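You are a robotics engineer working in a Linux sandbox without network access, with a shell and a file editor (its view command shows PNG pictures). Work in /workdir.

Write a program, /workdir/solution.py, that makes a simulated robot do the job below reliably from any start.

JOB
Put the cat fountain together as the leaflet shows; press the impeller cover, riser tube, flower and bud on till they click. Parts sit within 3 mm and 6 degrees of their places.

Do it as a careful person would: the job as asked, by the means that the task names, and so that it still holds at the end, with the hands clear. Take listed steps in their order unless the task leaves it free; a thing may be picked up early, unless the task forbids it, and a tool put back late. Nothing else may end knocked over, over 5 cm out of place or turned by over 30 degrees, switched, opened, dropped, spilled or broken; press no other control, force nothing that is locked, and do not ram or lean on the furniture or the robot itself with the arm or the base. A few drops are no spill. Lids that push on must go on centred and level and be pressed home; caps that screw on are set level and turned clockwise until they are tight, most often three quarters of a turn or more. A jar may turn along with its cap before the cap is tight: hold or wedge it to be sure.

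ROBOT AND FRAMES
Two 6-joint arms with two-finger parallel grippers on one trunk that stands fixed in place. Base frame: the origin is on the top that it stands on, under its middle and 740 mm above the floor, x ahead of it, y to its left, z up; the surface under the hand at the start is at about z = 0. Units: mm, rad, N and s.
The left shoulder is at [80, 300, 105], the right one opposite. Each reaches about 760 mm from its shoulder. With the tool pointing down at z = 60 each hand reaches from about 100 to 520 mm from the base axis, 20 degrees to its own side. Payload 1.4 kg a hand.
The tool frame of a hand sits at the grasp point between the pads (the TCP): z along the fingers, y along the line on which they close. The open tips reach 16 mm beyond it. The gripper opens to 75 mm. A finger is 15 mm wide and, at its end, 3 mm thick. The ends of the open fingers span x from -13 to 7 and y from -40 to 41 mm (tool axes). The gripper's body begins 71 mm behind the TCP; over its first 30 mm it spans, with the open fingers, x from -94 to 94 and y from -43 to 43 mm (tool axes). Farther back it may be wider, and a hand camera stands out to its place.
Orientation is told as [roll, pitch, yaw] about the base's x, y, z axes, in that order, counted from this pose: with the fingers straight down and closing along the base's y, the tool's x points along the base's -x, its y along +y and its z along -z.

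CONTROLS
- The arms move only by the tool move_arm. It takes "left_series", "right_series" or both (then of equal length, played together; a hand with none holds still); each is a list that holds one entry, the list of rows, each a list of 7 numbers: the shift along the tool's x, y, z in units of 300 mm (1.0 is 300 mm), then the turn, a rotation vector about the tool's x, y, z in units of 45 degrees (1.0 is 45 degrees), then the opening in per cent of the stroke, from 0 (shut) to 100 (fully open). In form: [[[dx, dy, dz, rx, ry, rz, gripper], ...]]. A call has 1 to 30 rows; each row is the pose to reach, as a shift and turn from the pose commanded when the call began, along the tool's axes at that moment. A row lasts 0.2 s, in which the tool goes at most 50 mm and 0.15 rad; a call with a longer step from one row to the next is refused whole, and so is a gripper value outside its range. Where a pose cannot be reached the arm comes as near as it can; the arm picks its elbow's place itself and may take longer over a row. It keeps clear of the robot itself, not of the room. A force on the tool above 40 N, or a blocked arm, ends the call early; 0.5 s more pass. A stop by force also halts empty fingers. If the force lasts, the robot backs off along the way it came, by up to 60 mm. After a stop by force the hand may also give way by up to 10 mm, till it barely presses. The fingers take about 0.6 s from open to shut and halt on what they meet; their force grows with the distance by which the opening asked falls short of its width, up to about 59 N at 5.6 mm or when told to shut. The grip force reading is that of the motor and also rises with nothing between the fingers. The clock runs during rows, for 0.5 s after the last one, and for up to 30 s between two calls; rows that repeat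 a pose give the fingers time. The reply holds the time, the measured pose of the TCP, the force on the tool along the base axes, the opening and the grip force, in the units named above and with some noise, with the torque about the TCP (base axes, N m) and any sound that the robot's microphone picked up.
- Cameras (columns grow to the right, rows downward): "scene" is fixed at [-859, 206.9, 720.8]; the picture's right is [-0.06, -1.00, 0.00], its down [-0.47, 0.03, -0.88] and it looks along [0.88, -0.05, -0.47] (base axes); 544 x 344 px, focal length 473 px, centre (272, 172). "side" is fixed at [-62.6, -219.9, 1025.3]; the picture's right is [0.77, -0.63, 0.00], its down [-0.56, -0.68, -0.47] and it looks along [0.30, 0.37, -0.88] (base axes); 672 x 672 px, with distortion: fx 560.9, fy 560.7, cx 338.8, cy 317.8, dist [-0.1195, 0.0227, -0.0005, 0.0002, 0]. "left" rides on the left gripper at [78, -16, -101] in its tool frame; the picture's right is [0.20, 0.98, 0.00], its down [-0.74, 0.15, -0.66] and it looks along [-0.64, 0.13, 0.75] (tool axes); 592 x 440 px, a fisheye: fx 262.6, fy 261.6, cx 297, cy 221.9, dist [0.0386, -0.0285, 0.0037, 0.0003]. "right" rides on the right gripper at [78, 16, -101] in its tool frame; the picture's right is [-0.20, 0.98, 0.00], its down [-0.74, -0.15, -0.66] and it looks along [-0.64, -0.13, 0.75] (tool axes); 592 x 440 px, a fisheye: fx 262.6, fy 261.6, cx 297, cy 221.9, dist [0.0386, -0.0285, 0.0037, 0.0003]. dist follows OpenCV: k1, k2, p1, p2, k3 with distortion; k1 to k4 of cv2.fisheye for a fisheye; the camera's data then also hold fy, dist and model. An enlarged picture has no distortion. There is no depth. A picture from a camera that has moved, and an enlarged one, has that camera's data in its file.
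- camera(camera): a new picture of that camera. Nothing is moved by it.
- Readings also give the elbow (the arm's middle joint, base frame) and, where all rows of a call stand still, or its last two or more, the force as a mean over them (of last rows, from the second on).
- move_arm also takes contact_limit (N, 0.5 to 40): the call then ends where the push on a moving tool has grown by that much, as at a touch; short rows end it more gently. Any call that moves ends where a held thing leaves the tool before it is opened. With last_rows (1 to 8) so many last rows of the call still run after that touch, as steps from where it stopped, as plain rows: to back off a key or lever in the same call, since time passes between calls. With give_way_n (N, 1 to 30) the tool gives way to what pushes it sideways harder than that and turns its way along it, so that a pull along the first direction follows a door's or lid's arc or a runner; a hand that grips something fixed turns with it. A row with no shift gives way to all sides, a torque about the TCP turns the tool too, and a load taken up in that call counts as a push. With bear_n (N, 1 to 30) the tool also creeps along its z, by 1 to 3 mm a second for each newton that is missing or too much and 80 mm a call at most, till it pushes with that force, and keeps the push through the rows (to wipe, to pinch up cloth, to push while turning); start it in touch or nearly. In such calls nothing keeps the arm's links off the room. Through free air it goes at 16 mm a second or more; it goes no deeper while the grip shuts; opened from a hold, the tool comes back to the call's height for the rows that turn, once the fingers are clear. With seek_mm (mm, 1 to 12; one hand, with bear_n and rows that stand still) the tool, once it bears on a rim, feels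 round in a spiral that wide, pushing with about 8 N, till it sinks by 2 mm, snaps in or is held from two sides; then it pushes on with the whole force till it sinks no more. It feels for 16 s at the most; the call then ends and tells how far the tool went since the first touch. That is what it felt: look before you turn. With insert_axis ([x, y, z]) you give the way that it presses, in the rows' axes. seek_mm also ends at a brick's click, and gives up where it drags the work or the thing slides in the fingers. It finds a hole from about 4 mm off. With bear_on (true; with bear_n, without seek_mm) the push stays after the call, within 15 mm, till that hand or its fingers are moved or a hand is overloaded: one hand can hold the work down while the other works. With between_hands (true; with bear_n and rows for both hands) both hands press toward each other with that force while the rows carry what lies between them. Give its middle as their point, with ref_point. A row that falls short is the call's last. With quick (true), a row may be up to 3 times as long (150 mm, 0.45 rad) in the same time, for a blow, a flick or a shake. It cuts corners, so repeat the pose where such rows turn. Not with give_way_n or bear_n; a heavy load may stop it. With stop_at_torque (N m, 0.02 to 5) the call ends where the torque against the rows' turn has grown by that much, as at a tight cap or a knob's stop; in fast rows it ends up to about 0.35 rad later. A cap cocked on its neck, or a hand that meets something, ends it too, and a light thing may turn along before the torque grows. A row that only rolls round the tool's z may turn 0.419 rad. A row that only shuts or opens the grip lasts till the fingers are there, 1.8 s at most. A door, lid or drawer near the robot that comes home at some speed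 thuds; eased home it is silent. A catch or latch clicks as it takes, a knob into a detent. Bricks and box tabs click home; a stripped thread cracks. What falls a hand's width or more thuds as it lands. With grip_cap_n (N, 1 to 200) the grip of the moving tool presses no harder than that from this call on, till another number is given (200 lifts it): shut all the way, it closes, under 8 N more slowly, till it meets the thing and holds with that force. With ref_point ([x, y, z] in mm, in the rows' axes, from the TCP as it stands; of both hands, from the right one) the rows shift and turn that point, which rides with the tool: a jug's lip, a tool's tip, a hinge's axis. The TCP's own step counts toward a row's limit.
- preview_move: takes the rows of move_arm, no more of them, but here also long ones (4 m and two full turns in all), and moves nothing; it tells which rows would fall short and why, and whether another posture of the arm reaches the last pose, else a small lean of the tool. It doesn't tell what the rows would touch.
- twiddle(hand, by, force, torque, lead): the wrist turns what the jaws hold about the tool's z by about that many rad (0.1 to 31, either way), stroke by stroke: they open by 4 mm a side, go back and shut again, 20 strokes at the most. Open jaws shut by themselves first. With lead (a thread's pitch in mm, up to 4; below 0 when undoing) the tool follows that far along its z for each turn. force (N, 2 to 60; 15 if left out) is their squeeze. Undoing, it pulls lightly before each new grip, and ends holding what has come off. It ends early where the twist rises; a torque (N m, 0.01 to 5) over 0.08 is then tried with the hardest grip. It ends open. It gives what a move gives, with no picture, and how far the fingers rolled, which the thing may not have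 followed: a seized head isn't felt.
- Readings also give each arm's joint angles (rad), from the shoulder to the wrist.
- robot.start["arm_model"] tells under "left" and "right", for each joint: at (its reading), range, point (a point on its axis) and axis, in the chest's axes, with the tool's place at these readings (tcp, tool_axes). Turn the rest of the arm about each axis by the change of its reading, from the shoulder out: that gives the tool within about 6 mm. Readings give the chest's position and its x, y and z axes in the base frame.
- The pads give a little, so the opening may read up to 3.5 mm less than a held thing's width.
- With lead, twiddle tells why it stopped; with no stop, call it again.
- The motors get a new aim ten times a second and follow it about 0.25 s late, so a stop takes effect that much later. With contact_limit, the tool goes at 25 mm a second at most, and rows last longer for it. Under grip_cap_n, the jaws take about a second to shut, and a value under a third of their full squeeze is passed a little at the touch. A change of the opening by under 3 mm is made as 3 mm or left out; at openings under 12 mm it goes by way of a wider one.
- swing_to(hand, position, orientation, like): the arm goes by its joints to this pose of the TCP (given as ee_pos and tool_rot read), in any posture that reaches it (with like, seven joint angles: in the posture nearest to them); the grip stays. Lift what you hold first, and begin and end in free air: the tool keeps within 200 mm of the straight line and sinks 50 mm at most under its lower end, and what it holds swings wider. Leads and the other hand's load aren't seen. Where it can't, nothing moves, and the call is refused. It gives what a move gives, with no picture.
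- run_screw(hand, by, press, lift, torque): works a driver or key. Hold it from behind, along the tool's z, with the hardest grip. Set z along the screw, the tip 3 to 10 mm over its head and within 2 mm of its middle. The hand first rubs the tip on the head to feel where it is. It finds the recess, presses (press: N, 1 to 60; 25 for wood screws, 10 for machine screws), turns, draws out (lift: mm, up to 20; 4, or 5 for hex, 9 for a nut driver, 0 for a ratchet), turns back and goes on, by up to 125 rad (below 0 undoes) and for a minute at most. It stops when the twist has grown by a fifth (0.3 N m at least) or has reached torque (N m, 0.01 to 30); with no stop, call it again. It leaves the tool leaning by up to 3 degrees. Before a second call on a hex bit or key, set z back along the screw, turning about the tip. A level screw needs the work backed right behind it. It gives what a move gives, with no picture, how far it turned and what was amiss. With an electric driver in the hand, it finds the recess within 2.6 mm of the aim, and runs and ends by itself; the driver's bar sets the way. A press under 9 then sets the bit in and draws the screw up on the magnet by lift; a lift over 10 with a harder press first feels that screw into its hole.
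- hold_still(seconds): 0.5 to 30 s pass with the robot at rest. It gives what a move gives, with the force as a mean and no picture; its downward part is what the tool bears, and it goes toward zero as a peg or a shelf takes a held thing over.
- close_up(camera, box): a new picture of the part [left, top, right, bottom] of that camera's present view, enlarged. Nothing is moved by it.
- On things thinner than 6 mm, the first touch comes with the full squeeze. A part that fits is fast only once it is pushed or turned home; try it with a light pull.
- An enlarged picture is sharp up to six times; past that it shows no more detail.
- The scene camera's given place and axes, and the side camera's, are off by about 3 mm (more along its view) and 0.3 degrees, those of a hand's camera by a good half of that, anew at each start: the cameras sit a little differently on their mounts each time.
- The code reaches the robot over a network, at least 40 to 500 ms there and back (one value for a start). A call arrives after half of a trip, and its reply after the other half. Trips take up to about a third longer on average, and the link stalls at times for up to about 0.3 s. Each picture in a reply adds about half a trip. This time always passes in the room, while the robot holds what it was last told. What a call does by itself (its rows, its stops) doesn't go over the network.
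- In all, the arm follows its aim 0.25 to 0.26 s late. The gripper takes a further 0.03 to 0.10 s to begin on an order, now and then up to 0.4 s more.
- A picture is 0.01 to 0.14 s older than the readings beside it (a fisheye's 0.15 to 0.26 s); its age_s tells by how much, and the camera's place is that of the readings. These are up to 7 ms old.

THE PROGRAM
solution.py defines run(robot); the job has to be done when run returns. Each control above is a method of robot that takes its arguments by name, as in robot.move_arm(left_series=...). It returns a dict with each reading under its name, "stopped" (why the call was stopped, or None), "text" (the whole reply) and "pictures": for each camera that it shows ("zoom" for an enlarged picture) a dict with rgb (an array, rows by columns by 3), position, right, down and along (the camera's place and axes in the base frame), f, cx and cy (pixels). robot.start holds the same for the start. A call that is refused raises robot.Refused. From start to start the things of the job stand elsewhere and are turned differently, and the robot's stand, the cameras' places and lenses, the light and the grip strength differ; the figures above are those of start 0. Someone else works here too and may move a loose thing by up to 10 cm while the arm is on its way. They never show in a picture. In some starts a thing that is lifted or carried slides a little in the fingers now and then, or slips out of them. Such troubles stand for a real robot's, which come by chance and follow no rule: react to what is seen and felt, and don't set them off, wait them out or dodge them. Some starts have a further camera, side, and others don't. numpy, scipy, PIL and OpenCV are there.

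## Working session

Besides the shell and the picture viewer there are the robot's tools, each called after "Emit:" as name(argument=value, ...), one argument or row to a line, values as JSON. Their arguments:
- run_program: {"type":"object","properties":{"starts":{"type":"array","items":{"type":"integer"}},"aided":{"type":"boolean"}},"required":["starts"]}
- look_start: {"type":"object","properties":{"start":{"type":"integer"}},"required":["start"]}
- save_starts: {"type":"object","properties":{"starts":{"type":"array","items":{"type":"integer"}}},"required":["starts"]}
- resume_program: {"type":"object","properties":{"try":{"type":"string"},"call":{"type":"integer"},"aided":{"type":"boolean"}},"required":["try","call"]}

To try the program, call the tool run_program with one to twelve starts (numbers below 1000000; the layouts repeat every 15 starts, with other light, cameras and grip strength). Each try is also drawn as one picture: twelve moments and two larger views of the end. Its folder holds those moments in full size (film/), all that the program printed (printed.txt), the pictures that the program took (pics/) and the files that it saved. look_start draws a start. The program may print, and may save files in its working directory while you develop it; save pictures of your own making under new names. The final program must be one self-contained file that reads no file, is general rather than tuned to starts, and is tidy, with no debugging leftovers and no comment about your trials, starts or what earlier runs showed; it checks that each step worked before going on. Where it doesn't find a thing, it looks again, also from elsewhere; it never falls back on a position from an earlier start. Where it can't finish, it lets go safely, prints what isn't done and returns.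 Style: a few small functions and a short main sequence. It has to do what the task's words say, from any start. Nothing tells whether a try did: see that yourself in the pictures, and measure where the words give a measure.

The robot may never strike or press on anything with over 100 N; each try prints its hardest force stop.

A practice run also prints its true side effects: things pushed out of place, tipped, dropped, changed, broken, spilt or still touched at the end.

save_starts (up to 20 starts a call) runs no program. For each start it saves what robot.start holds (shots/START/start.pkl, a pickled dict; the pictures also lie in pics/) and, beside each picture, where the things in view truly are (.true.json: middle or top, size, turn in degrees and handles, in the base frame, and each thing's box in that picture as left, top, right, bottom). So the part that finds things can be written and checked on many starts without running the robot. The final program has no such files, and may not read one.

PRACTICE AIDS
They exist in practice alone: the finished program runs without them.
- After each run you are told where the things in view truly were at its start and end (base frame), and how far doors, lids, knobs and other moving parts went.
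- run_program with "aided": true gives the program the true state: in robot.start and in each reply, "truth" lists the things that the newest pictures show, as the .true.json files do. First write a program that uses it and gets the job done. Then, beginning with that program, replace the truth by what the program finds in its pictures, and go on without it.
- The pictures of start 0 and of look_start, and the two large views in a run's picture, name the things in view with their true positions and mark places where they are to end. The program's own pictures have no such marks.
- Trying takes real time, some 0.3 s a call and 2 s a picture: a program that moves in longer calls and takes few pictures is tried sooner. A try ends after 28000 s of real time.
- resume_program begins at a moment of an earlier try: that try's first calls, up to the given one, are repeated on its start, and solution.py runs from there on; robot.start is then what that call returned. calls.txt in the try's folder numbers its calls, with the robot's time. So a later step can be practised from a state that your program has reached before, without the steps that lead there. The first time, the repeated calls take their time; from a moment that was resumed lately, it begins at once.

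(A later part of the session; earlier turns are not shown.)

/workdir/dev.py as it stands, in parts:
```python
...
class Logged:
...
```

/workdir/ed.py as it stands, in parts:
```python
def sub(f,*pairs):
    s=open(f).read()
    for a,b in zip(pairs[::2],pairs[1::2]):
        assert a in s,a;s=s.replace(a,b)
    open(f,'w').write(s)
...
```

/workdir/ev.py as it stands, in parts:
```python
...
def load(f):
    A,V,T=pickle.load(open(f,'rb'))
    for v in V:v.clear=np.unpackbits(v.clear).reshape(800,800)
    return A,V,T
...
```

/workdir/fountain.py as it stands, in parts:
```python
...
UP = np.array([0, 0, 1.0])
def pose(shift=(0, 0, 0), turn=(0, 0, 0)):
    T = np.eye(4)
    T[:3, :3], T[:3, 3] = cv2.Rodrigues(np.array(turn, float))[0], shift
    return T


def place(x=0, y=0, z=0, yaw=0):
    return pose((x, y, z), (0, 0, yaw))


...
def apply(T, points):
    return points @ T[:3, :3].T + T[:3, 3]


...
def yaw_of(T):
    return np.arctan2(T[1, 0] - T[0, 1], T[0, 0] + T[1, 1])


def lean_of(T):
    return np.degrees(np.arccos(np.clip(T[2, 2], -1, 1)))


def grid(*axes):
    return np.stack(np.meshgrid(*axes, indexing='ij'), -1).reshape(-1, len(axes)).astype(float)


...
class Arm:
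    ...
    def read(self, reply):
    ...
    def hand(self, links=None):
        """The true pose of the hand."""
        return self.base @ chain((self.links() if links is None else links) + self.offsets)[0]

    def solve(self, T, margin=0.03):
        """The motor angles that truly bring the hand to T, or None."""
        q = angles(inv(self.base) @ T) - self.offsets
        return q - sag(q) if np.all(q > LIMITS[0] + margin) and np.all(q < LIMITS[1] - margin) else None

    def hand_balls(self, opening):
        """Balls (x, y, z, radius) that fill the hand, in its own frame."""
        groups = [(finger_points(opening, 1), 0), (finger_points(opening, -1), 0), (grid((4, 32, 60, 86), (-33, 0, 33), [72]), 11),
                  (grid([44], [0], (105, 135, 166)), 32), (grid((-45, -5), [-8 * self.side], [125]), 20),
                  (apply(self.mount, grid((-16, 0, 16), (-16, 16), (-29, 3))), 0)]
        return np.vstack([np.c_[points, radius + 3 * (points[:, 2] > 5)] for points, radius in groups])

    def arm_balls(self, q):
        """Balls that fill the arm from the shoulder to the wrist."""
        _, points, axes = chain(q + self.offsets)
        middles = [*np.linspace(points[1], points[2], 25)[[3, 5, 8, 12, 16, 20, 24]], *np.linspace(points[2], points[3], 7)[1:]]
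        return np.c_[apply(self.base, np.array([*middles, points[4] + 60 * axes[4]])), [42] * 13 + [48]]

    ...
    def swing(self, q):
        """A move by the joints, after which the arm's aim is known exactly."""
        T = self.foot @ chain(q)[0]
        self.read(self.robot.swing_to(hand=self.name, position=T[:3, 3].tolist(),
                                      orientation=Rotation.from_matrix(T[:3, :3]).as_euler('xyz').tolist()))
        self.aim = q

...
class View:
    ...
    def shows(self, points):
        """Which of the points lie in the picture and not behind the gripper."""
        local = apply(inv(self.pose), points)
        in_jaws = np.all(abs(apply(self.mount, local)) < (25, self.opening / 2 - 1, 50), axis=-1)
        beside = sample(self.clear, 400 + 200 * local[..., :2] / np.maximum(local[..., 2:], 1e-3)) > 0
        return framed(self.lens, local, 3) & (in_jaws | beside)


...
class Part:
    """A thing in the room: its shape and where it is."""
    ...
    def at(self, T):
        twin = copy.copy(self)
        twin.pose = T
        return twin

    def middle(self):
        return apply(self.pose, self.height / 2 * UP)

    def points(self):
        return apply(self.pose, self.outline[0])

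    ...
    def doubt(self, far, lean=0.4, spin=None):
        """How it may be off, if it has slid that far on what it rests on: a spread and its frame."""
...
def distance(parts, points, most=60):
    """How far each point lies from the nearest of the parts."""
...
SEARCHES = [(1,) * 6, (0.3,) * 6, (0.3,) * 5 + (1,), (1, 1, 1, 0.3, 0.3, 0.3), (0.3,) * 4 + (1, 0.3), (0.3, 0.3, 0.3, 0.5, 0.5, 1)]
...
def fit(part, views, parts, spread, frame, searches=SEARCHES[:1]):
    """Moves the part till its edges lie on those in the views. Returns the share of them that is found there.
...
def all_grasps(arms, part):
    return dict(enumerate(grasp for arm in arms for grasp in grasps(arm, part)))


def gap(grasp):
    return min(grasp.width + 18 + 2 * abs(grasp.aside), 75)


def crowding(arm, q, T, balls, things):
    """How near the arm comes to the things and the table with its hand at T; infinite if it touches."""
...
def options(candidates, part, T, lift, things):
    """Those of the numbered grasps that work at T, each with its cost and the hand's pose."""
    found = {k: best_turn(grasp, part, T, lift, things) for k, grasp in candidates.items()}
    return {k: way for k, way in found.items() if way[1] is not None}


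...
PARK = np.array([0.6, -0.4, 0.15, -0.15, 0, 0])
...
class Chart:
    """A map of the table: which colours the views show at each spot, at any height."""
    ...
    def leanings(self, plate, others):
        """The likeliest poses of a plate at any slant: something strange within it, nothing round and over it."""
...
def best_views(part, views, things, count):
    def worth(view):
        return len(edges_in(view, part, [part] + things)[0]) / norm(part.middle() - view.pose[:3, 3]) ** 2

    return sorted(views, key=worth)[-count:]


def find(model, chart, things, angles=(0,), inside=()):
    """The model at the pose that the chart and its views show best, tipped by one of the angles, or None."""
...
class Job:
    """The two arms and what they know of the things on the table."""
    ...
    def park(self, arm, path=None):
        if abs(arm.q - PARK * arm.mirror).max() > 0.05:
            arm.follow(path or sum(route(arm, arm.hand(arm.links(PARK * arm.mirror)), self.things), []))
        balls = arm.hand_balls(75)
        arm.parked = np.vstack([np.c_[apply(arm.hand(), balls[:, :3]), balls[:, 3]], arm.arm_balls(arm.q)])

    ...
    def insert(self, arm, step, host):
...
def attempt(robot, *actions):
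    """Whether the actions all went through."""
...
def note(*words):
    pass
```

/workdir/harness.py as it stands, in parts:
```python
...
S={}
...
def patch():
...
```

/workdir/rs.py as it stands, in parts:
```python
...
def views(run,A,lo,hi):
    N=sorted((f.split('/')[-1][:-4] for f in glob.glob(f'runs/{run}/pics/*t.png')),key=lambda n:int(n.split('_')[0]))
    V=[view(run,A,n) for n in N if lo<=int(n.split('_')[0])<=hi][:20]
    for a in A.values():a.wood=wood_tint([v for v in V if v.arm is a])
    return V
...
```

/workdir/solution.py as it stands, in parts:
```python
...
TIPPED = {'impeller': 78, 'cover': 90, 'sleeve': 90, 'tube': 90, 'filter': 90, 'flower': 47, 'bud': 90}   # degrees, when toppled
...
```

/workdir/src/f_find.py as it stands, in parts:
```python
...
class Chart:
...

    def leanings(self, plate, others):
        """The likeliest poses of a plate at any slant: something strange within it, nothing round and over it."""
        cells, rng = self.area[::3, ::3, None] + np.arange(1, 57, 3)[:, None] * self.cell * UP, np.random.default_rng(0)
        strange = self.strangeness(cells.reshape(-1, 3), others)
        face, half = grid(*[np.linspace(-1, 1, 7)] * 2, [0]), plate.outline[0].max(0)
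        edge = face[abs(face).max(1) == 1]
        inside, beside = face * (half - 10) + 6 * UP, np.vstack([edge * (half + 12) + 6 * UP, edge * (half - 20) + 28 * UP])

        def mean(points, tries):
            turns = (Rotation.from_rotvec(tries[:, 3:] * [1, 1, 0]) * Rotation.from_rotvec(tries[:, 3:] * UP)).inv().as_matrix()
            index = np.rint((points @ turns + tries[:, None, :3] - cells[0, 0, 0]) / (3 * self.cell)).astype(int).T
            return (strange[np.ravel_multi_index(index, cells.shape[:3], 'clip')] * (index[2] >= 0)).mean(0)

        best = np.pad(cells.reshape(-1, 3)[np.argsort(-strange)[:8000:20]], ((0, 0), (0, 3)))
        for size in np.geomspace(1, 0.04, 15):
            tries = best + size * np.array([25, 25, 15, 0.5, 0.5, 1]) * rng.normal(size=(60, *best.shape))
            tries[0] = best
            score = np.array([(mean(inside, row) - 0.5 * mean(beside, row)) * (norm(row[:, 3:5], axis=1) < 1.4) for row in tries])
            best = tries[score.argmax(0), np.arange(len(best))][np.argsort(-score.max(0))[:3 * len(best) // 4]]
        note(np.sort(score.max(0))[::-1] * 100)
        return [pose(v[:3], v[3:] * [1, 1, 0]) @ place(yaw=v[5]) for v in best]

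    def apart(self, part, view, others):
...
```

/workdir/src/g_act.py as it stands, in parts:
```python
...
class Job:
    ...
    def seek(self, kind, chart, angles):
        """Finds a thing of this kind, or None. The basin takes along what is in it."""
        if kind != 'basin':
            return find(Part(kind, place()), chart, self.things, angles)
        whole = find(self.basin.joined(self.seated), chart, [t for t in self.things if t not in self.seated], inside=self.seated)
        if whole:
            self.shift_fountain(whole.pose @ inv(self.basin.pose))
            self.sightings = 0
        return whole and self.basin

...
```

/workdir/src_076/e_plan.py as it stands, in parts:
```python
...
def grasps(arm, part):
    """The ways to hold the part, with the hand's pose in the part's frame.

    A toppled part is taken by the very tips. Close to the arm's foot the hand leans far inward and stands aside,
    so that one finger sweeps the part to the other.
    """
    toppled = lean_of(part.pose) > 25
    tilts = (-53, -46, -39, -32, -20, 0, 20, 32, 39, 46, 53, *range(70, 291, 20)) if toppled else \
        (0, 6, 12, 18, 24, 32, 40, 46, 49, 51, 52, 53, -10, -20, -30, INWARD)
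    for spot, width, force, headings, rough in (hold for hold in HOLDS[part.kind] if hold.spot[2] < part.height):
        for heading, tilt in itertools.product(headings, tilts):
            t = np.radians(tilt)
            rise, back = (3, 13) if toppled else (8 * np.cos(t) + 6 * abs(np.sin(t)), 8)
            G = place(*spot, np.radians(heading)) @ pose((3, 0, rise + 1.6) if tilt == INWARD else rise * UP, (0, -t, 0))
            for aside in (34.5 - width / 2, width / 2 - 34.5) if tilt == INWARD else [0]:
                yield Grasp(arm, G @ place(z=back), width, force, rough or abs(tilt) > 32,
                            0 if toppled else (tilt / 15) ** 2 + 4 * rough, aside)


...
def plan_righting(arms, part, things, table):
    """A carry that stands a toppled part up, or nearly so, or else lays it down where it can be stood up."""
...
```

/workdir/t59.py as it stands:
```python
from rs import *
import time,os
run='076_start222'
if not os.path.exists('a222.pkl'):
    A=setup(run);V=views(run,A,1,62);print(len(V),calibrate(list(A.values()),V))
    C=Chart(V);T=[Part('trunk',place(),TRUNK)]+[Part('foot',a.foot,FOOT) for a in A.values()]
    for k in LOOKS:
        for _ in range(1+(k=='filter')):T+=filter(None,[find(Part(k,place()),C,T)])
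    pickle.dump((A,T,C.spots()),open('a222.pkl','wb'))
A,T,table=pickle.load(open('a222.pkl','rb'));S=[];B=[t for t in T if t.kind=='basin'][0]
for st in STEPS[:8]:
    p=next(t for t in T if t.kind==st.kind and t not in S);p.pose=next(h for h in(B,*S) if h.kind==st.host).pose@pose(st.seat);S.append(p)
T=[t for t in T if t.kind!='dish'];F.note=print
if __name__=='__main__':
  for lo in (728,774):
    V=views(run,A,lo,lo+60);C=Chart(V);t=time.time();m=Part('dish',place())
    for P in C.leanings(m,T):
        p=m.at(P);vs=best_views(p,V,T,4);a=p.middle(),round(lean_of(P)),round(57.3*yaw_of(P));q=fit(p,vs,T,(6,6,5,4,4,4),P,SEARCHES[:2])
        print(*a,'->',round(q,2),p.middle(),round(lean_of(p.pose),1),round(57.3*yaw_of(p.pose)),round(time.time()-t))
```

```bash
cd /workdir && cat src/b_arm.py
```

```text
# ---------------------------------------------------------------- the arms

AXES = np.eye(3)[[2, 1, 1, 1, 0, 2]]
LINKS = np.array([[20, 0, 105], [0, 0, 264], [245, 0, 60], [0, 0, -74], [0, 0, 0], [-44, 0, -166.25]])
LIMITS = np.array([[-2.58, -1.536, -1.536, -3.107, -1.536, -2.06], [2.58, 2.06, 1.483, -0.035, 1.536, 2.06]])
STRAIGHT = -1.33                                                   # the elbow's angle at full stretch
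MASSES = np.array([0, 1.2, 0.85, 0.46, 0.35, 0.35])                # kg, in the middle of each link
SAG = np.radians([0, 0.05, 0.07, 0.3, 1.35, 0]) * 1e-3             # rad for each N mm about a joint
PLAY = np.radians([0.15, 0, 0, 0, 0, 0])                           # between motor and link
STIFFNESS = np.array([80, 80, 80, 10, 10, 10]) * 1e3               # N mm for each rad
FRICTION = np.array([6, 6, 6, 8, 11, 10]) * 1e-3                   # rad by which a moving joint trails its aim without load
KICK = np.array([7, 19, 17, 8, 9, 8]) * 1e-3                       # rad more by which one row's aim must lead to stir a joint
ERRORS = np.array([(0, 0.7), (0, 0.7), (0.5, 0.9), (-0.1, 0.2), (-0.9, 0.3), (0, 0.1),   # mean and spread (mm, degrees) of:
                   (0, 0.4), (0.3, 0.4), (-0.5, 0.4), (0.5, 2.5), (0, 1.5), (0, 2.5),    # first place of the TCP, lean of the
                   *[(0, 1.8)] * 3, *[(0, 0.17)] * 3])                                   # foot, joints, mount of the camera
FINGER = [(-16, 6, 3), (-8, 13, 4), (0, 20, 5), (12, 32, 9), (24, 44, 14), (36, 60, 19), (54, 95, 24), (66, 95, 25),
          (82, 95, 25)]                                            # z, far edge, thickness


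def chain(q):
    """The hand's pose and the joints' places and axes, in the frame of the arm's foot."""
    T, points, axes = np.eye(4), [np.zeros(3)], []
    for axis, link, angle in zip(AXES, LINKS, q):
        T = T @ pose(turn=axis * angle)
        T[:3, 3] = apply(T, link)
        points.append(T[:3, 3])
        axes.append(T[:3, :3] @ axis)
    return T, np.array(points), np.array(axes)


def angles(T):
    """The inverse of chain; not a number where the pose lies too far off."""
    wrist = apply(T, -LINKS[5])
    swing = np.arctan2(wrist[1], wrist[0])
    R = place(yaw=-swing) @ T
    pitch = np.arctan2(R[0, 2], R[2, 2])
    x, z = np.hypot(*wrist[:2]) - 20 + 74 * np.sin(pitch), wrist[2] - 105 + 74 * np.cos(pitch)
    cosine = (264 ** 2 + x * x + z * z - LINKS[2] @ LINKS[2]) / (528 * np.hypot(x, z))
    upper = np.arctan2(x, z) - (np.arccos(cosine) if cosine < 1 else np.nan)
    fore = np.arctan2(60, 245) - np.arctan2(z - 264 * np.cos(upper), x - 264 * np.sin(upper))
    return np.array([swing, upper, fore - upper, pitch - fore, -np.arcsin(R[1, 2]), np.arctan2(R[1, 0], R[1, 1])])


def weight(q, load=0):
    """The torque about each joint of the arm's own weight and of a load (N) in its hand."""
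    _, points, axes = chain(q)
    levers = np.cross(np.vstack([(points[1:] + points[:-1]) / 2, points[-1]]) - points[:-1, None], axes[:, None])[..., 2]
    return np.triu(levers) @ [*(9.81 * MASSES), load]


def sag(q):
    return SAG * weight(q)


def friction(q, load=0):
    return FRICTION + 0.18 * abs(weight(q, load)) / STIFFNESS


def between(a, b, pace=1):
    """Postures from a to b, so close that one row gets from each to the next."""
    count = 1
    while True:
        steps = np.diff([chain(q)[0] for q in np.linspace(a, b, count + 1)], axis=0)
        size = max(norm(steps[:, :3, 3], axis=1).max() / 46, norm(steps[:, :3, :3], axis=(1, 2)).max() / 0.198) / pace
        if size < 1:
            return list(np.linspace(a, b, count + 1)[1:])
        count = int(count * size) + 1


def finger_points(opening, side):
    return np.array([(x, side * (opening / 2 + y), z) for z, edge, thick in FINGER
                     for x in np.linspace(-6, edge, 2 + edge // 12) for y in (0, thick)])


class Arm:
    """One arm: what it reads, what it was last told, and how far its readings are from the truth."""

    def __init__(self, robot, name):
        self.robot, self.name, self.side = robot, name, 1 if name == 'left' else -1
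        self.foot, self.mirror = place(60, 300 * self.side), np.array([self.side, 1, 1, 1, self.side, self.side])
        self.lead, self.kick = np.zeros((2, 6)), KICK
        self.grip, self.load, self.grasp, self.held = 75, None, None, None
        self.other, self.parked, self.wood, self.failures = None, None, None, []
        self.trailing, self.clicked = np.zeros(6), False
        self.read(robot.start)
        self.aim = self.first = self.trailing = self.q
        self.told_mount = inv(self.foot @ chain(self.q)[0]) @ camera_pose(self.lens())
        self.correct(np.zeros(len(ERRORS)))

    def correct(self, sizes):
        """Takes on these errors, each given in units of its usual spread."""
        e = (ERRORS[:, 0] + ERRORS[:, 1] * sizes).reshape(6, 3)
        self.offsets, self.mount = np.radians(e[2:4].ravel()), self.told_mount @ pose(e[4], np.radians(e[5]))
        self.base = self.foot @ pose(turn=np.radians(e[1]))
        self.base[:3, 3] += e[0] + (self.foot @ chain(self.first)[0] - self.hand(self.links(self.first)))[:3, 3]

    def read(self, reply):
        turn = Rotation.from_euler('xyz', reply[self.name + '_tool_rot']).as_rotvec()
        joints = np.array(reply[self.name + '_joint angles'])[[0, 1, 3, 4, 5, 6]] - np.radians([0, 0, 90, 90, 90, 0])
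        joints *= [-self.side, 1, 1, 1, self.side, self.side]
        finer = angles(inv(self.foot) @ pose(reply[self.name + '_ee_pos'], turn))
        self.q = 0.7 * finer + 0.3 * joints if np.all(abs(finer - joints) < 0.008) else joints
        self.trailing = np.clip(self.trailing, self.q - PLAY, self.q + PLAY)
        self.opening, self.reply = reply[self.name + '_opening'], reply
        self.clicked = self.clicked or 'snap' in reply['text'] or 'click' in reply['text']
        if self.load:
            self.load.pose = self.hand() @ self.held

    def links(self, q=None):
        """The angles of the links for these motor angles, or as they stand now."""
        return self.trailing + sag(self.q) if q is None else q + sag(q)

    def hand(self, links=None):
        """The true pose of the hand."""
        return self.base @ chain((self.links() if links is None else links) + self.offsets)[0]

    def solve(self, T, margin=0.03):
        """The motor angles that truly bring the hand to T, or None."""
        q = angles(inv(self.base) @ T) - self.offsets
        return q - sag(q) if np.all(q > LIMITS[0] + margin) and np.all(q < LIMITS[1] - margin) else None

    def hand_balls(self, opening):
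        """Balls (x, y, z, radius) that fill the hand, in its own frame."""
        groups = [(finger_points(opening, 1), 0), (finger_points(opening, -1), 0), (grid((4, 32, 60, 86), (-33, 0, 33), [72]), 11),
                  (grid([44], [0], (105, 135, 166)), 32), (grid((-45, -5), [-8 * self.side], [125]), 20),
                  (apply(self.mount, grid((-16, 0, 16), (-16, 16), (-29, 3))), 0)]
        return np.vstack([np.c_[points, radius + 3 * (points[:, 2] > 5)] for points, radius in groups])

    def arm_balls(self, q):
        """Balls that fill the arm from the shoulder to the wrist."""
        _, points, axes = chain(q + self.offsets)
        middles = [*np.linspace(points[1], points[2], 25)[[3, 5, 8, 12, 16, 20, 24]], *np.linspace(points[2], points[3], 7)[1:]]
        return np.c_[apply(self.base, np.array([*middles, points[4] + 60 * axes[4]])), [42] * 13 + [48]]

    def series(self, path, opening):
        """The rows that lead from the aim through these postures."""
        origin, scale = inv(chain(self.aim)[0]), np.array([-300, 300, -300, -np.pi / 4, np.pi / 4, -np.pi / 4])
        return {self.name + '_series': [[[*map(float, twist(origin @ chain(q)[0]) / scale), float(opening / 0.75)] for q in path]]}

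    def allows(self, q, opening):
        """Whether the robot, which keeps well clear of itself, takes this posture with a little to spare."""
        T = chain(q)[0]
        if norm(apply(T, self.hand_balls(opening)[:, :3])[:, :2], axis=1).min() > 115:
            return True
        path = [*np.linspace(self.aim, [q[0], *PARK[1:]], 5)[1:], angles(pose(-4 * unit(T[:3, 3])) @ T)]
        return 'no clear posture' not in self.robot.preview_move(**self.series(path, opening))['text']

    def swing(self, q):
        """A move by the joints, after which the arm's aim is known exactly."""
        T = self.foot @ chain(q)[0]
        self.read(self.robot.swing_to(hand=self.name, position=T[:3, 3].tolist(),
                                      orientation=Rotation.from_matrix(T[:3, :3]).as_euler('xyz').tolist()))
        self.aim = q

    def send(self, aims, **options):
        """Plays the aims as rows, with more rows between those that lie far apart."""
        while aims:
            aims = [q for a, b in zip([self.aim, *aims], aims) for q in between(a, b)]
            rows, aims = aims[:30], aims[30:]
            self.read(self.robot.move_arm(**self.series(rows, self.grip), **options))
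            self.aim = self.q if self.reply['stopped'] else rows[-1]
            if self.load and ('left the tool' in self.reply['text'] or self.opening < 0.3 * self.grasp.width):
                part, self.load = self.load, None
                raise Trouble('the %s slipped out of the fingers' % part.kind)
            if self.reply['stopped']:
                raise Trouble(self.reply['stopped'])
            if 'out of reach' in self.reply['text']:
                self.swing(self.calm(self.q))
                if norm((chain(self.q)[0] - chain(rows[-1])[0])[:3, 3]) > 40:
                    raise Trouble('the %s arm falls short' % self.name)

    def follow(self, path, force=0):
        """Goes through these motor angles, with each joint's aim ahead by what its friction takes."""
        path = np.array([self.q, *path])
        steps = np.diff(path, axis=0)
        ways = np.clip(steps / 0.0007, -1, 1)
        leads = ways * ([friction(q, self.burden()) for q in path[1:]] + (self.lead[1] - self.lead[0]) / 2)
        aims = leads + [self.calm(q, push) for q, push in zip(path, np.linspace(0, force, len(path)))][1:]
        self.send([self.calm(self.q) + 0.8 * leads[0], *aims, *[aims[-1]] * (3 if abs(steps[-1]).max() > 0.04 else 1)])
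        if not force:
            moved = (self.q - path[max(len(path) - 4, 0)]) * ways[-1] > 0.0015
            for j in np.flatnonzero(abs(ways[-1]) == 1):
                k, short = int(ways[-1, j] > 0), path[-1, j] - self.q[j]
                self.lead[k, j] += np.clip(short, -0.006, 0.006) * (0.25 if moved[j] else 0.3)

    def fingers(self, opening, **options):
        self.grip = opening
        self.send([self.aim] * 2, **options)

    def line(self, goal, step=20, start=None):
        """Motor angles along the straight way from here, or from the start, to the goal."""
        start = self.hand() if start is None else start
        way = twist(inv(start) @ goal)
        shares = np.linspace(0, 1, 2 + int(max(norm(way[:3]), 200 * norm(way[3:])) / step))[1:]
        path = [self.solve(start @ pose(*(way * s).reshape(2, 3)), 0) for s in shares]
        if path[-1] is None:
            raise Trouble('the %s arm does not reach' % self.name)
        return [q for q in path if q is not None]

    def lines(self, goals, step):
        """Motor angles along the straight ways from here to one goal after the other."""
        return [q for start, goal in zip([self.hand(), *goals], goals) for q in self.line(goal, step, start)]

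    def levers(self, point):
        """How the point moves, and how the hand turns about the vertical, with each joint."""
        _, points, axes = chain(self.links() + self.offsets)
        axes = axes @ self.base[:3, :3].T
        return np.vstack([np.cross(axes, point - apply(self.base, points[:-1])).T, axes[:, 2]])

    def burden(self):
        return WEIGHTS.get(self.load.kind, 0.2) if self.load else 0

    def calm(self, q, force=0):
        """The aim at which the joints stay at q without their friction, while the hand presses down with this force."""
        return q + self.lead.mean(0) + (weight(q, force) - weight(q, self.burden() + 0.3)) / STIFFNESS

    def rest(self):
        """Brings the aim back to where the joints are, so that their friction holds them."""
        self.send([self.calm(self.q)])

    def holding(self, T):
        """The hand's pose with its load at T."""
        return T @ inv(self.held)

    def lacking(self, goal, tip, twisted, coarse=np.inf):
        """The joints' turns that bring the tip (a point of the hand) to where it lies at the goal.

        Foot and elbow cannot make fine steps; they take part only if they are off by more than coarse.
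        """
        T, turns = self.hand(), (self.line(goal)[-1] - self.q) * [1, 0, 1, 0, 0, 0]
        miss, levers = np.r_[apply(goal, tip) - apply(T, tip), yaw_of(goal @ inv(T))], self.levers(apply(T, tip))
        turns *= abs(turns) * [1, 1, min(self.q[2] - STRAIGHT, 1), 1, 1, 1] > coarse
        joints = [1, 3, 4, 5][:3 + (abs(miss[3]) > twisted)]
        turns[joints] = np.linalg.solve(levers[:len(joints), joints], (miss - levers @ turns)[:len(joints)])
        return turns, levers

    def nudge(self, goal, tip, within, twisted=0.1, spare=0):
        """Brings the tip to the goal by short kicks, which friction turns into fine steps.

        With spare it stays about that far above, from where the shoulder alone takes it to the goal.
        """
        self.rest()
        for count in range(24):
            if norm(apply(goal, tip) - apply(self.hand(), tip)) > 25 - 0.7 * count:
                raise Trouble('the %s hand is held up by something' % self.name)
            wanted, levers = self.lacking(goal, tip, twisted, 0.01 * max(2 * within, 1) * (1 + count))
            wanted[1] += spare / levers[2, 1]
            limits = np.array([0, max(spare / 2, 0.8, 1.5 * within), 0, within, within, 0]) * (1 + count / 12)
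            wanted = np.clip(wanted, -0.04, 0.04) * (abs(wanted) * norm(levers[:3], axis=0) > limits)
            if not wanted.any():
                break
            ways, target = np.sign(wanted), self.q + wanted
            calm = self.calm(target) + (ways == 0) * np.clip(self.aim - self.calm(target), -0.006, 0.006)
            pulse = calm + ways * (friction(self.q, self.burden()) + self.kick) + np.clip(wanted, -0.01, 0.01) - self.aim
            self.send([self.aim + pulse / max(norm(levers[:3] @ pulse) / 42, 1), calm])
            short = np.clip(ways * (target - self.q) / (abs(wanted) + 0.001), -1, 1)
            self.kick = np.clip(self.kick + 0.28 * KICK * short, 0.1 * KICK, 2.6 * KICK)

    def stir(self, goal, tip, size, twisted=0.1):
        """Lets the shoulder bear down past the goal; with a size, where it is, as the wrist aims ever wider about."""
        wanted, levers = self.lacking(goal, tip, twisted)
        wanted[1] = wanted[1] * (size == 0) - (1 if size else 3) / levers[2, 1] + friction(self.q)[1]
        centre = self.calm(self.q + wanted, 2 if size else 0.7)
        sway = [np.sin(2 * np.pi * k / np.array([1, 1, 1, 3.1, 4.4, 5.7]))
                * (friction(self.q) + 0.001 + size / 200 * min(k / 16, (23 - k) / 3)) for k in range(24 if size else 0)]
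        self.send([*np.linspace(self.aim, centre, 3 if size else 6)[1:], *(centre + step for step in sway), centre])

    def lens(self):
        return self.robot.start['pictures'][self.name]

    def look(self, point=None, radius=0):
        """A picture: the whole view, or a close-up of what lies within the radius of the point."""
        if point is None:
            return View(self, self.robot.camera(camera=self.name)['pictures'][self.name])
        lens, middle = self.lens(), apply(inv(self.hand() @ self.mount), point)
        spots = pixels(lens, middle + radius * unit(grid(*[(-1, 0, 1)] * 3)))
        size = np.array(lens['rgb'].shape[1::-1])
        half = np.clip(np.ptp(spots, axis=0).max() / 2, 40, 170)
        centre = np.clip((spots.min(0) + spots.max(0)) / 2, half, size - half)
        box = [int(v) for v in (*(centre - half), *(centre + half))]
        return View(self, self.robot.close_up(camera=self.name, box=box)['pictures']['zoom'])


# ---------------------------------------------------------------- pictures

def camera_pose(picture):
    axes = np.array([picture['right'], picture['down'], picture['along']]).T
    return pose(picture['position'], Rotation.from_matrix(axes).as_rotvec())


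def bend(lens, angle):
    return np.polyval([*lens['dist'][::-1], 1], angle ** 2)


def pixels(lens, points):
    """Where points of the camera's frame show in its picture."""
    if lens.get('model') == 'fisheye':
        angle = np.arctan2(norm(points[..., :2], axis=-1), points[..., 2])[..., None]
        flat = unit(points[..., :2]) * angle * bend(lens, np.minimum(angle, 1.6))
    else:
        flat = points[..., :2] / np.maximum(points[..., 2:], 1e-3)
    return flat * [lens['f'], lens.get('fy', lens['f'])] + [lens['cx'] - 0.5, lens['cy'] - 0.5]


def framed(lens, points, margin):
    """Which points of the camera's frame lie that many pixels within its picture."""
    spots = pixels(lens, points)
    return np.all((spots > margin) & (spots < np.array(lens['rgb'].shape[1::-1]) - 1 - margin), axis=-1)


def rays(lens, spots):
    """The inverse of pixels, for a fisheye."""
    flat = (spots + 0.5 - [lens['cx'], lens['cy']]) / [lens['f'], lens['fy']]
    angle = radius = norm(flat, axis=1, keepdims=True)
    for _ in range(6):
        angle = radius / bend(lens, angle)
    return np.c_[unit(flat) * np.sin(angle), np.cos(angle)]


def sample(image, spots):
    """The image's values at these pixels."""
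    flat = spots.reshape(-1, 2).astype(np.float32)
    rows = np.pad(flat, ((0, 1000 - len(flat) % 1000), (0, 0))).reshape(-1, 1000, 2)
    values = cv2.remap(image, rows, None, cv2.INTER_LINEAR, borderMode=cv2.BORDER_REPLICATE)
    return values.reshape(-1, *image.shape[2:])[:len(flat)].reshape(spots.shape[:-1] + image.shape[2:])


class View:
    """A hand camera's picture with the posture that it was taken in."""

    def __init__(self, arm, picture):
        change = angles(inv(arm.foot) @ camera_pose(picture) @ inv(arm.told_mount)) - arm.q
        self.arm, self.lens, self.rgb = arm, picture, picture['rgb']
        self.links = arm.links() + (0.45 * change if np.all(abs(change) < 0.01) else 0)
        self.pose, self.mount, self.opening, self.lines = arm.hand(self.links) @ arm.mount, arm.mount, arm.opening, None
        self.clear = cv2.circle(np.zeros((800, 800), np.uint8), (400, 400), 370, 1, -1)
        body = grid((-8, 95), (-66, 66), (58, 130))
        for block in (body, *(finger_points(arm.opening, side) for side in (1, -1))):
            corners = apply(inv(arm.mount), block)
            cv2.fillConvexPoly(self.clear, cv2.convexHull(np.int32(400 + 200 * corners[:, :2] / corners[:, 2:])), 0)
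        self.clear = cv2.erode(self.clear, np.ones((7, 7)))

    def tones(self, blur):
        return cv2.GaussianBlur(np.sqrt(self.rgb.astype(np.float32) + 8), (0, 0), blur)

    def grain(self):
        """Thin lines where the picture has edges, holding the cosine and sine of twice their direction."""
        if self.lines is None:
            down, right = np.gradient(self.tones(1), axis=(0, 1))
            field = np.dstack([(down ** 2 - right ** 2).sum(2), -2 * (down * right).sum(2)])
            self.lines = field / (cv2.dilate(norm(field, axis=2), np.ones((5, 5))) + 0.015)[..., None]
        return self.lines

    def project(self, points):
        return pixels(self.lens, apply(inv(self.pose), points))

    def shows(self, points):
        """Which of the points lie in the picture and not behind the gripper."""
        local = apply(inv(self.pose), points)
        in_jaws = np.all(abs(apply(self.mount, local)) < (25, self.opening / 2 - 1, 50), axis=-1)
        beside = sample(self.clear, 400 + 200 * local[..., :2] / np.maximum(local[..., 2:], 1e-3)) > 0
        return framed(self.lens, local, 3) & (in_jaws | beside)
```

```bash
cd /workdir && cat rs.py && cat > t61.py <<'E'
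from t59 import *
D=pickle.load(open('d222.pkl','rb'))
for lo in (728,774,820):
    V=views(run,A,lo,lo+60);C=Chart(V);t=time.time();m=Part('dish',place())
    for P0 in C.leanings(m,T)[:2]:
      for k in range(2):
       for down in (0,1):
        P=P0@place(yaw=k*np.pi/2)
        up=UP-P[2,2]*P[:3,2]
        P=pose(-down*up/up[2]*m.at(P).points()[:,2].min())@P
        p=m.at(P);vs=best_views(p,V,T,4);a=p.middle(),round(lean_of(P)),round(57.3*yaw_of(P));q=fit(p,vs,T,(8,8,5,4,4,4),P,SEARCHES[:2])
        q2=fit(p,vs,T,(3,3,3,2,2,2),p.pose)
        print(k,down,*a,'->',round(q,2),round(q2,2),p.middle(),round(lean_of(p.pose),1),round(57.3*yaw_of(p.pose)),round(time.time()-t))
E
OMP_NUM_THREADS=1 python t61.py
```

```text
"""replay the surveys of a final run from its saved pictures"""
import json,sys,glob,pickle,numpy as np,cv2,dev
import fountain as F
from fountain import *
np.set_printoptions(precision=1,suppress=True)
class R:pass
def setup(run):
    r=R();st=run.split('start')[1];r.start=pickle.load(open(f'shots/{st}/start.pkl','rb'))
    A={n:Arm(r,n) for n in('left','right')};A['left'].other,A['right'].other=A['right'],A['left']
    return A
def view(run,A,n,name=None,opening=75):
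    p=json.load(open(f'runs/{run}/pics/{n}.json'));p['rgb']=cv2.imread(f'runs/{run}/pics/{n}.png')[...,::-1].copy()
    a=A[name or n.split('_')[1]];a.q=a.trailing=angles(inv(a.foot)@camera_pose(p)@inv(a.told_mount));a.opening=opening
    return View(a,p)
def views(run,A,lo,hi):
    N=sorted((f.split('/')[-1][:-4] for f in glob.glob(f'runs/{run}/pics/*t.png')),key=lambda n:int(n.split('_')[0]))
    V=[view(run,A,n) for n in N if lo<=int(n.split('_')[0])<=hi][:20]
    for a in A.values():a.wood=wood_tint([v for v in V if v.arm is a])
    return V
if __name__=='__main__':
    run=sys.argv[1];A=setup(run);V=views(run,A,1,99);print(calibrate(list(A.values()),V))
    C=Chart(V);T=[Part('trunk',place(),TRUNK)]+[Part('foot',a.foot,FOOT) for a in A.values()]
    for k in LOOKS:
        for _ in range(1+(k=='filter')):
            if k=='filter':print([(round(float(s),2),P[:2,3]) for s,P in C.guesses(Part(k,place()),10,[BLACK],T,4)])
            p=find(Part(k,place()),C,T);T+=[p]*bool(p);print(k,p and p.middle())
    pickle.dump((A,V,T),open('rs.pkl','wb'))
    v=view(run,A,'447_right');print(v.arm.hand()[:3,3],lean_of(v.arm.hand()),v.project(np.array([[585,-669,8.]])))
    im=np.uint8(255*C.layer(3)[...,[BLACK,WOOD,PALE]]);im[C.table==0]//=2;cv2.imwrite('v/a.png',cv2.resize(im[::-1,::-1],None,fx=1.5,fy=1.5))
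[84.1 81.7 80.8 80.3 79.7 79.5]
0 0 [357.9 109.5  75.7] 40 14 -> 0.35 0.35 [358.1 106.4  75.9] 41.0 14 6
0 1 [367.2 111.7  67.7] 40 14 -> 0.37 0.35 [368.4 113.8  62.8] 51.2 22 9
1 0 [357.9 109.5  75.7] 40 104 -> 0.41 0.4 [363.  120.7  70.6] 42.6 103 12
1 1 [381.8 115.2  55.1] 40 104 -> 0.36 0.54 [367.7 123.4  56.2] 43.6 102 15
0 0 [361.  111.4  75.9] 44 14 -> 0.38 0.38 [361.3 109.4  74.7] 43.6 12 18
0 1 [362.8 111.7  74.1] 44 14 -> 0.38 0.38 [361.1 109.6  74.9] 43.6 12 22
1 0 [361.  111.4  75.9] 44 104 -> 0.42 0.37 [361.  109.9  74.8] 43.5 100 25
1 1 [375.9 114.   61.4] 44 104 -> 0.42 0.41 [367.3 119.3  65.6] 44.1 106 29
[80.5 80.2 79.4 77.9 76.9 76.7]
0 0 [355.4 108.5  76. ] 40 13 -> 0.35 0.34 [357.2 106.1  76.1] 41.4 14 5
0 1 [364.9 110.5  67.9] 40 13 -> 0.41 0.41 [367.9 110.1  68.4] 43.5 19 9
1 0 [355.4 108.5  76. ] 40 103 -> 0.39 0.39 [362.5 120.3  70.5] 43.2 105 12
1 1 [379.6 113.5  55.5] 40 103 -> 0.39 0.41 [371.7 120.7  58.2] 45.8 102 15
0 0 [355.1 106.2  76.3] 40 14 -> 0.37 0.41 [360.5  99.4  77.8] 43.4 13 19
0 1 [364.1 108.   68.6] 40 14 -> 0.42 0.43 [360.8  99.   77.5] 43.5 13 22
1 0 [355.1 106.2  76.3] 40 104 -> 0.38 0.44 [368.3 120.5  65.7] 43.4 103 25
1 1 [378.5 110.9  56.3] 40 104 -> 0.38 0.36 [375.4 114.1  60.7] 43.5 103 28
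[78.  77.7 77.5 76.7 76.5 76. ]
0 0 [362.6 115.8  68.6] 43 20 -> 0.32 0.33 [367.9 116.2  68.4] 43.0 26 5
0 1 [353.6 114.6  77.2] 43 20 -> 0.32 0.32 [357.9 112.6  75.3] 41.4 20 9
1 0 [362.6 115.8  68.6] 43 110 -> 0.42 0.43 [369.1 120.1  65.5] 42.7 103 12
1 1 [364.5 116.   66.8] 43 110 -> 0.41 0.46 [369.8 121.8  60.5] 46.6 104 15
0 0 [355.2 106.3  76. ] 40 13 -> 0.37 0.39 [359.   98.4  79.9] 43.0 12 19
0 1 [364.6 108.   68.1] 40 13 -> 0.4 0.4 [371.2 100.6  68.3] 43.0 13 22
1 0 [355.2 106.3  76. ] 40 103 -> 0.38 0.44 [369.5 120.1  63.3] 41.6 102 25
1 1 [379.2 110.8  55.7] 40 103 -> 0.39 0.54 [368.3 122.9  55.8] 43.4 102 28
```

```bash
cd /workdir && cat > e1.py <<'E'
from ed import sub
sub('src/f_find.py','''    def leanings(self, plate, others):
        """The likeliest poses of a plate at any slant''','''    def leaning(self, plate, others):
        """The likeliest pose of a plate at any slant''',
'''        note(np.sort(score.max(0))[::-1] * 100)
        return [pose(v[:3], v[3:] * [1, 1, 0]) @ place(yaw=v[5]) for v in best]
''','''        return pose(best[0, :3], best[0, 3:] * [1, 1, 0]) @ place(yaw=best[0, 5])
''')
s=open('src/f_find.py').read().rstrip('\n')+'''


def find_leaning(model, chart, things):
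    """A plate that has fallen against something, or None."""
    rough = model.at(chart.leaning(model, things))
    views = best_views(rough, chart.views, things, 4)
    plates = [model.at(rough.pose @ place(*move)) for move in grid(*[range(-24, 25, 12)] * 2, [0], (0, np.pi / 2))]
    for far, count in (7, 12), (4, 4), (3, 1):
        plates = sorted(plates, key=lambda plate: fit(plate, views, things, (far,) * 3 + (far / 2,) * 3, plate.pose))[-count:]
    return plates[0] if fit(plates[0], views, things, *plates[0].doubt(2)) > 0.48 else None


'''
open('src/f_find.py','w').write(s)
E
cat ed.py; PYTHONPATH=. python e1.py && ./build.sh && cat > t61.py <<'E'
from t59 import *
for lo in (728,774,820):
    V=views(run,A,lo,lo+60);C=Chart(V);t=time.time();m=Part('dish',place())
    p=find_leaning(m,C,T)
    print(p and (p.middle(),round(lean_of(p.pose),1),round(57.3*yaw_of(p.pose)),fit(p,best_views(p,V,T,4),T,*p.doubt(2))),round(time.time()-t))
E
OMP_NUM_THREADS=1 python t61.py
```

```text
def sub(f,*pairs):
    s=open(f).read()
    for a,b in zip(pairs[::2],pairs[1::2]):
        assert a in s,a;s=s.replace(a,b)
    open(f,'w').write(s)
def block(f,start,end,new):
    s=open(f).read();i=s.index(start);j=s.index(end,i+1) if end else len(s);open(f,'w').write(s[:i]+new+s[j:])
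(array([366.4, 123.4,  56.4]), np.float64(42.6), 103, np.float64(0.5197557764906519)) 68
(array([366.9, 123.2,  56.7]), np.float64(43.5), 102, np.float64(0.502846794490443)) 70
(array([368.3, 122.9,  55.8]), np.float64(43.4), 102, np.float64(0.5531772902409879)) 69
```

```bash
cd /workdir && cat > e1.py <<'E'
from ed import sub
sub('src/g_act.py','''            return find(Part(kind, place()), chart, self.things, angles)
''','''            model = Part(kind, place())
            return find(model, chart, self.things, angles) or kind in ('deck', 'dish') and find_leaning(model, chart, self.things)
''','"""Finds a thing of this kind, or None. The basin','"""Finds a thing of this kind, if it shows. The basin')
E
PYTHONPATH=. python e1.py && ./build.sh; sed -n 716,732p runs/076_start222/calls.txt | cut -c1-150; cat runs/076_start222/printed.txt | head; sed -n 1,60p dev.py | cut -c1-200
```

```text
716 1010.6 s move_arm
717 1010.8 s camera
718 1013.4 s move_arm
719 1013.5 s camera
720 1016.9 s move_arm
721 1032.7 s swing_to
722 1033.5 s swing_to
723 1035.8 s move_arm
724 1035.9 s camera
725 1038.6 s move_arm
726 1038.7 s camera
727 1041.9 s move_arm
728 1042.0 s camera
729 1045.3 s move_arm
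730 1045.4 s camera
731 1049.8 s move_arm
732 1049.9 s camera
Setback: the impeller is not where it was
Setback: the dish slipped out of the fingers
Setback: the dish is not to be seen
Setback: the dish is not to be seen
Setback: the dish is not to be seen
Setback: the dish is not to be seen
Setback: the dish is not to be seen
Setback: the dish is not to be seen
Setback: the dish is not to be seen
Setback: the dish is not to be seen
"""Development helpers: logging proxy and replay."""
import os,pickle,cv2,time,numpy as np,glob
np.set_printoptions(precision=2,suppress=True,linewidth=170)
cv2.setNumThreads(1)
def pack(r):
    r=dict(r);r['pictures']={k:{**p,'rgb':cv2.imencode('.jpg',np.ascontiguousarray(p['rgb'][...,::-1]),[cv2.IMWRITE_JPEG_QUALITY,96,cv2.IMWRITE_JPEG_SAMPLING_FACTOR,cv2.IMWRITE_JPEG_SAMPLING_FACTOR_44
def unpack(r):
    r=dict(r);r['pictures']={k:{**p,'rgb':cv2.imdecode(p['rgb'],1)[...,::-1].copy()} for k,p in r['pictures'].items()};return r
class Logged:
    def __init__(s,robot):
        s.robot=robot;s.start=robot.start;s.Refused=robot.Refused;s.n=0;s.truth={};s.keep('start',{},robot.start)
    def keep(s,name,kw,r):
        with open('log%02d.pkl'%(s.n//200),'ab') as f: pickle.dump((name,kw,pack(r) if isinstance(r,dict) else r),f)
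        if isinstance(r,dict) and r.get('truth') and r.get('pictures'):
            for n in {t['name'] for t in r['truth']}:
                new=[t for t in r['truth'] if t['name']==n];old=s.truth.get(n,[])
                s.truth[n]=new+sorted(old,key=lambda o:np.linalg.norm(np.subtract(o['centre'],new[0]['centre'])))[len(new):]
    def __getattr__(s,name):
        def call(**kw):
            s.n+=1
            try: r=getattr(s.robot,name)(**kw)
            except s.Refused as e: s.keep(name,kw,str(e));raise
            s.keep(name,kw,r);return r
        return call
def load(run):
    L=[]
    for fn in sorted(glob.glob(f'/workdir/runs/{run}/log??.pkl')):
        with open(fn,'rb') as f:
            while True:
                try:L.append(pickle.load(f))
                except EOFError:break
    return L
class End(BaseException):pass
class Replay:
    class Refused(Exception):pass
    def __init__(s,run): s.L=load(run);s.start=unpack(s.L[0][2]);s.n=0
    def __getattr__(s,name):
        def call(**kw):
            s.n+=1
            if s.n>=len(s.L) or s.L[s.n][0]!=name: raise End(f'{s.n} {name}')
            if isinstance(s.L[s.n][2],str): raise s.Refused(s.L[s.n][2])
            return unpack(s.L[s.n][2])
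        return call
NAMES={'fountain basin':'basin','fountain pump':'pump','pump impeller':'impeller','impeller cover':'cover','sponge sleeve':'sleeve','riser tube':'tube','filter deck':'deck','carbon filter':'filter','d
def truths(L):
    out=[]
    for _,_,r in L:
        for t in (r.get('truth') or []) if isinstance(r,dict) and r.get('pictures') else []:
            n=NAMES.get(t['name'],t['name']);out=[o for o in out if o[0]!=n or n=='filter' and np.linalg.norm(np.subtract(o[1]['centre'],t['centre']))>30]+[(n,t)]
    return out
def rebuild(run,upto=None):
    """arms and all views of a logged run, without running the program"""
    import fountain as F
    R=Replay(run);A={n:F.Arm(R,n) for n in('left','right')};V=[]
    for k,(n,kw,r) in enumerate(R.L[:upto]):
        if k==0 or isinstance(r,str):continue
        if n=='swing_to': a=A[kw['hand']];a.aim=F.angles(F.inv(a.foot)@F.pose(kw['position'],F.Rotation.from_euler('xyz',kw['orientation']).as_rotvec()));a.read(r)
        elif n=='move_arm':
            a=A['left' if 'left_series' in kw else 'right'];v=np.array(kw[a.name+'_series'][0][-1][:6])*[-300,300,-300,-np.pi/4,np.pi/4,-np.pi/4];a.aim=F.angles(F.chain(a.aim)[0]@F.pose(v[:3],v[3:]));
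            if r['stopped'] or not np.isfinite(a.aim).all():a.aim=a.q
```

```bash
cd /workdir && cat > p222.py <<'E'
import sys,os;sys.path.insert(0,'/workdir')
here=os.getcwd();os.chdir('/workdir')
import t59
os.chdir(here)
import harness as H,dev,fountain as F
from fountain import *
def run(robot):
    sys.stdout=open('out.txt','w',buffering=1);np.set_printoptions(precision=1);now=robot.start
    H.S['r']=r=dev.Logged(robot);H.patch();r.start=t59.A['left'].robot.start
    job=Job.__new__(Job);job.arms=list(t59.A.values());job.things=t59.T;job.sightings=9;job.unseated=[];job.basin=t59.B;job.seated=t59.S;job.lost=None;job.table=t59.table
    for a in job.arms:a.robot=r;a.read(now);a.swing(a.q);job.park(a)
    afresh=job.retreat,job.survey,job.unload,job.fit_next
    any(attempt(r,*afresh) for _ in range(3))
    attempt(r,job.unload,job.retreat);print('END',len(job.seated))
E
cp p222.py solution.py
```

```text
(no output)
```

Emit:
resume_program(
  try="076_start222",
  call=722,
  aided=true,
)

```text
start 222: the program ran to its end; ended at 1356 s after 136 calls; force stops 0; side effects: none; picture: runs/078_start222/film.png
truly, at the start (base frame, mm): fountain basin middle [245.0, 77.0, 48.0], turned -82.0 degrees; fountain pump middle [402.0, 139.0, 22.0], turned -170.0 degrees; pump impeller middle [410.0, -300.0, 14.0], turned -119.0 degrees; sponge sleeve middle [500.0, 409.0, 12.0], turned -25.0 degrees; filter deck middle [228.0, 346.0, 11.0], turned -82.0 degrees; carbon filter middle [422.0, -440.0, 8.0], turned 4.0 degrees; carbon filter middle [505.0, -228.0, 8.0], turned 75.0 degrees; drinking dish middle [245.0, -156.0, 13.0], turned -101.0 degrees; impeller cover middle [458.0, 522.0, 11.0], turned 170.0 degrees; riser tube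 middle [384.0, -177.0, 53.0], turned -109.0 degrees; flower spout middle [432.0, 318.0, 15.0], turned -74.0 degrees; flower bud middle [138.0, -364.0, 9.0], turned -7.0 degrees; drying stand middle [395.0, -147.0, 12.0], turned -109.0 degrees; leaflet middle [600.0, 40.0, 133.0], turned -99.0 degrees
truly, at the end (base frame, mm): fountain basin middle [245.0, 77.0, 48.0], turned -82.0 degrees; pump impeller middle [239.0, 111.0, 41.0], turned -117.0 degrees; sponge sleeve middle [240.0, 110.0, 50.0], turned -85.0 degrees; filter deck middle [245.0, 76.0, 77.0], turned -82.0 degrees; carbon filter middle [252.0, 21.0, 78.0], turned 131.0 degrees; carbon filter middle [237.0, 128.0, 78.0], turned -144.0 degrees; drinking dish middle [366.0, 123.0, 59.0], turned -78.0 degrees; impeller cover middle [240.0, 111.0, 49.0], turned -15.0 degrees; riser tube middle [245.0, 75.0, 85.0], turned -48.0 degrees; flower spout middle [432.0, 318.0, 15.0], turned -74.0 degrees; flower bud middle [138.0, -364.0, 9.0], turned -7.0 degrees; drying stand middle [395.0, -147.0, 12.0], turned -109.0 degrees
```

```bash
cd /workdir && cp final_076.py solution.py; cut -c1-200 runs/078_start222/out.txt | head -40
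```

```text
46   check dish 0.29 4
46   check dish 0.32 4
46   check dish 0.32 4
46   check dish 0.32 4
46 found dish False
Setback: the dish is not to be seen
90   check dish 0.43 4
90   check dish 0.45 4
90 found dish [368.4 123.9  55.9  43.7]
Setback: there is no way to stand the dish up
134   check dish 0.37 4
134   check dish 0.39 4
134   check dish 0.4 4
134   check dish 0.39 4
134 found dish [368.4 123.9  55.9  43.7]
Setback: there is no way to stand the dish up
END 8
```

```bash
cd /workdir && cat > t62.py <<'E'
from t59 import *
p=Part('dish',pickle.load(open('d222.pkl','rb')));TT=T+[p];arms=list(A.values())
for a in arms:
    a.q=a.trailing=a.aim=PARK*a.mirror;b=a.hand_balls(75);a.parked=np.vstack([np.c_[apply(a.hand(),b[:,:3]),b[:,3]],a.arm_balls(a.q)]);a.allows=lambda *w:True
every=all_grasps(arms,p);first=options(every,p,p.pose,30,TT);print(len(every),len(first),p.pose[:3,2])
C=collections.Counter()
for k,g in every.items():
    b=g.arm.hand_balls(gap(g));own=(distance([p],apply(p.pose@g.pose,b[:,:3]))-b[:,3]).min()
    for t in (0,np.pi):
        h=p.pose@place(yaw=t)@g.pose;q=g.arm.solve(h,.045)
        if q is not None and lean_of(g.pose)<55:C[g.arm.name,round(lean_of(g.pose)),round(own,1),round(crowding(g.arm,q,h,b,T),0)]+=1
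for k in sorted(C):print(*k,C[k],end='; ')
E
OMP_NUM_THREADS=1 python t62.py | cut -c1-3000
```

```text
552 0 [0.7 0.2 0.7]
left 32 -0.3 1.0 8; left 39 -0.7 1.0 8; left 39 -0.7 2.0 1; left 46 -3.5 6.0 1; left 46 -3.5 inf 1; left 46 -1.0 1.0 8; left 53 -11.9 inf 1; left 53 -5.8 inf 1; left 53 -2.9 inf 1; left 53 -1.2 1.0 9; right 53 -1.2 1.0 2; right 53 -1.2 2.0 1; right 53 -1.2 3.0 1; 
```

```bash
cd /workdir && cat > e1.py <<'E'
from ed import sub
sub('src/e_plan.py','''    toppled = lean_of(part.pose) > 25
''','''    toppled = part.kind in TIPPED and lean_of(part.pose) > 25
''')
E
PYTHONPATH=. python e1.py && ./build.sh; cat >> t62.py <<'E'
print();t=time.time();g,h,s=plan_righting(arms,p,TT,table);print(g.arm.name,lean_of(g.pose),lean_of(h),h[:3,3],h[2,1],s[:3,3],time.time()-t)
E
OMP_NUM_THREADS=1 python t62.py | cut -c1-600; cp p222.py solution.py
```

```text
408 56 [0.7 0.2 0.7]
left 24 2.4 2.0 2; left 24 2.4 3.0 1; left 24 2.4 6.0 1; left 30 2.4 1.0 1; left 32 2.4 1.0 7; left 38 4.0 3.0 2; left 40 2.4 1.0 7; left 40 2.4 2.0 1; left 46 2.4 1.0 8; left 49 2.4 1.0 8; left 51 2.4 1.0 9; left 52 2.4 1.0 9; left 53 2.4 1.0 9; right 49 2.4 1.0 1; right 51 2.4 1.0 3; right 52 2.4 1.0 2; right 52 2.4 2.0 1; right 53 2.4 1.0 2; right 53 2.4 2.0 2; 
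left 40.00000000000001 20.467140099373093 [374.2 128.5  70.1] -0.3495921371522319 [288. 444.   0.] 2.1617820262908936
```

Emit:
resume_program(
  try="076_start222",
  call=722,
  aided=true,
)

```text
start 222: the program ran to its end; ended at 1284 s after 249 calls; force stops 0; side effects: none; picture: runs/079_start222/film.png
truly, at the start (base frame, mm): fountain basin middle [245.0, 77.0, 48.0], turned -82.0 degrees; fountain pump middle [402.0, 139.0, 22.0], turned -170.0 degrees; pump impeller middle [410.0, -300.0, 14.0], turned -119.0 degrees; sponge sleeve middle [500.0, 409.0, 12.0], turned -25.0 degrees; filter deck middle [228.0, 346.0, 11.0], turned -82.0 degrees; carbon filter middle [422.0, -440.0, 8.0], turned 4.0 degrees; carbon filter middle [505.0, -228.0, 8.0], turned 75.0 degrees; drinking dish middle [245.0, -156.0, 13.0], turned -101.0 degrees; impeller cover middle [458.0, 522.0, 11.0], turned 170.0 degrees; riser tube middle [384.0, -177.0, 53.0], turned -109.0 degrees; flower spout middle [432.0, 318.0, 15.0], turned -74.0 degrees; flower bud middle [138.0, -364.0, 9.0], turned -7.0 degrees; drying stand middle [395.0, -147.0, 12.0], turned -109.0 degrees; leaflet middle [600.0, 40.0, 133.0], turned -99.0 degrees
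truly, at the end (base frame, mm): fountain basin middle [245.0, 76.0, 48.0], turned -82.0 degrees; filter deck middle [245.0, 76.0, 77.0], turned -82.0 degrees; carbon filter middle [252.0, 21.0, 78.0], turned 131.0 degrees; carbon filter middle [237.0, 128.0, 78.0], turned -144.0 degrees; drinking dish middle [245.0, 76.0, 103.0], turned -82.0 degrees; riser tube middle [245.0, 75.0, 85.0], turned -48.0 degrees; flower spout middle [432.0, 318.0, 15.0], turned -74.0 degrees; flower bud middle [138.0, -364.0, 9.0], turned -7.0 degrees; drying stand middle [395.0, -147.0, 12.0], turned -109.0 degrees
```

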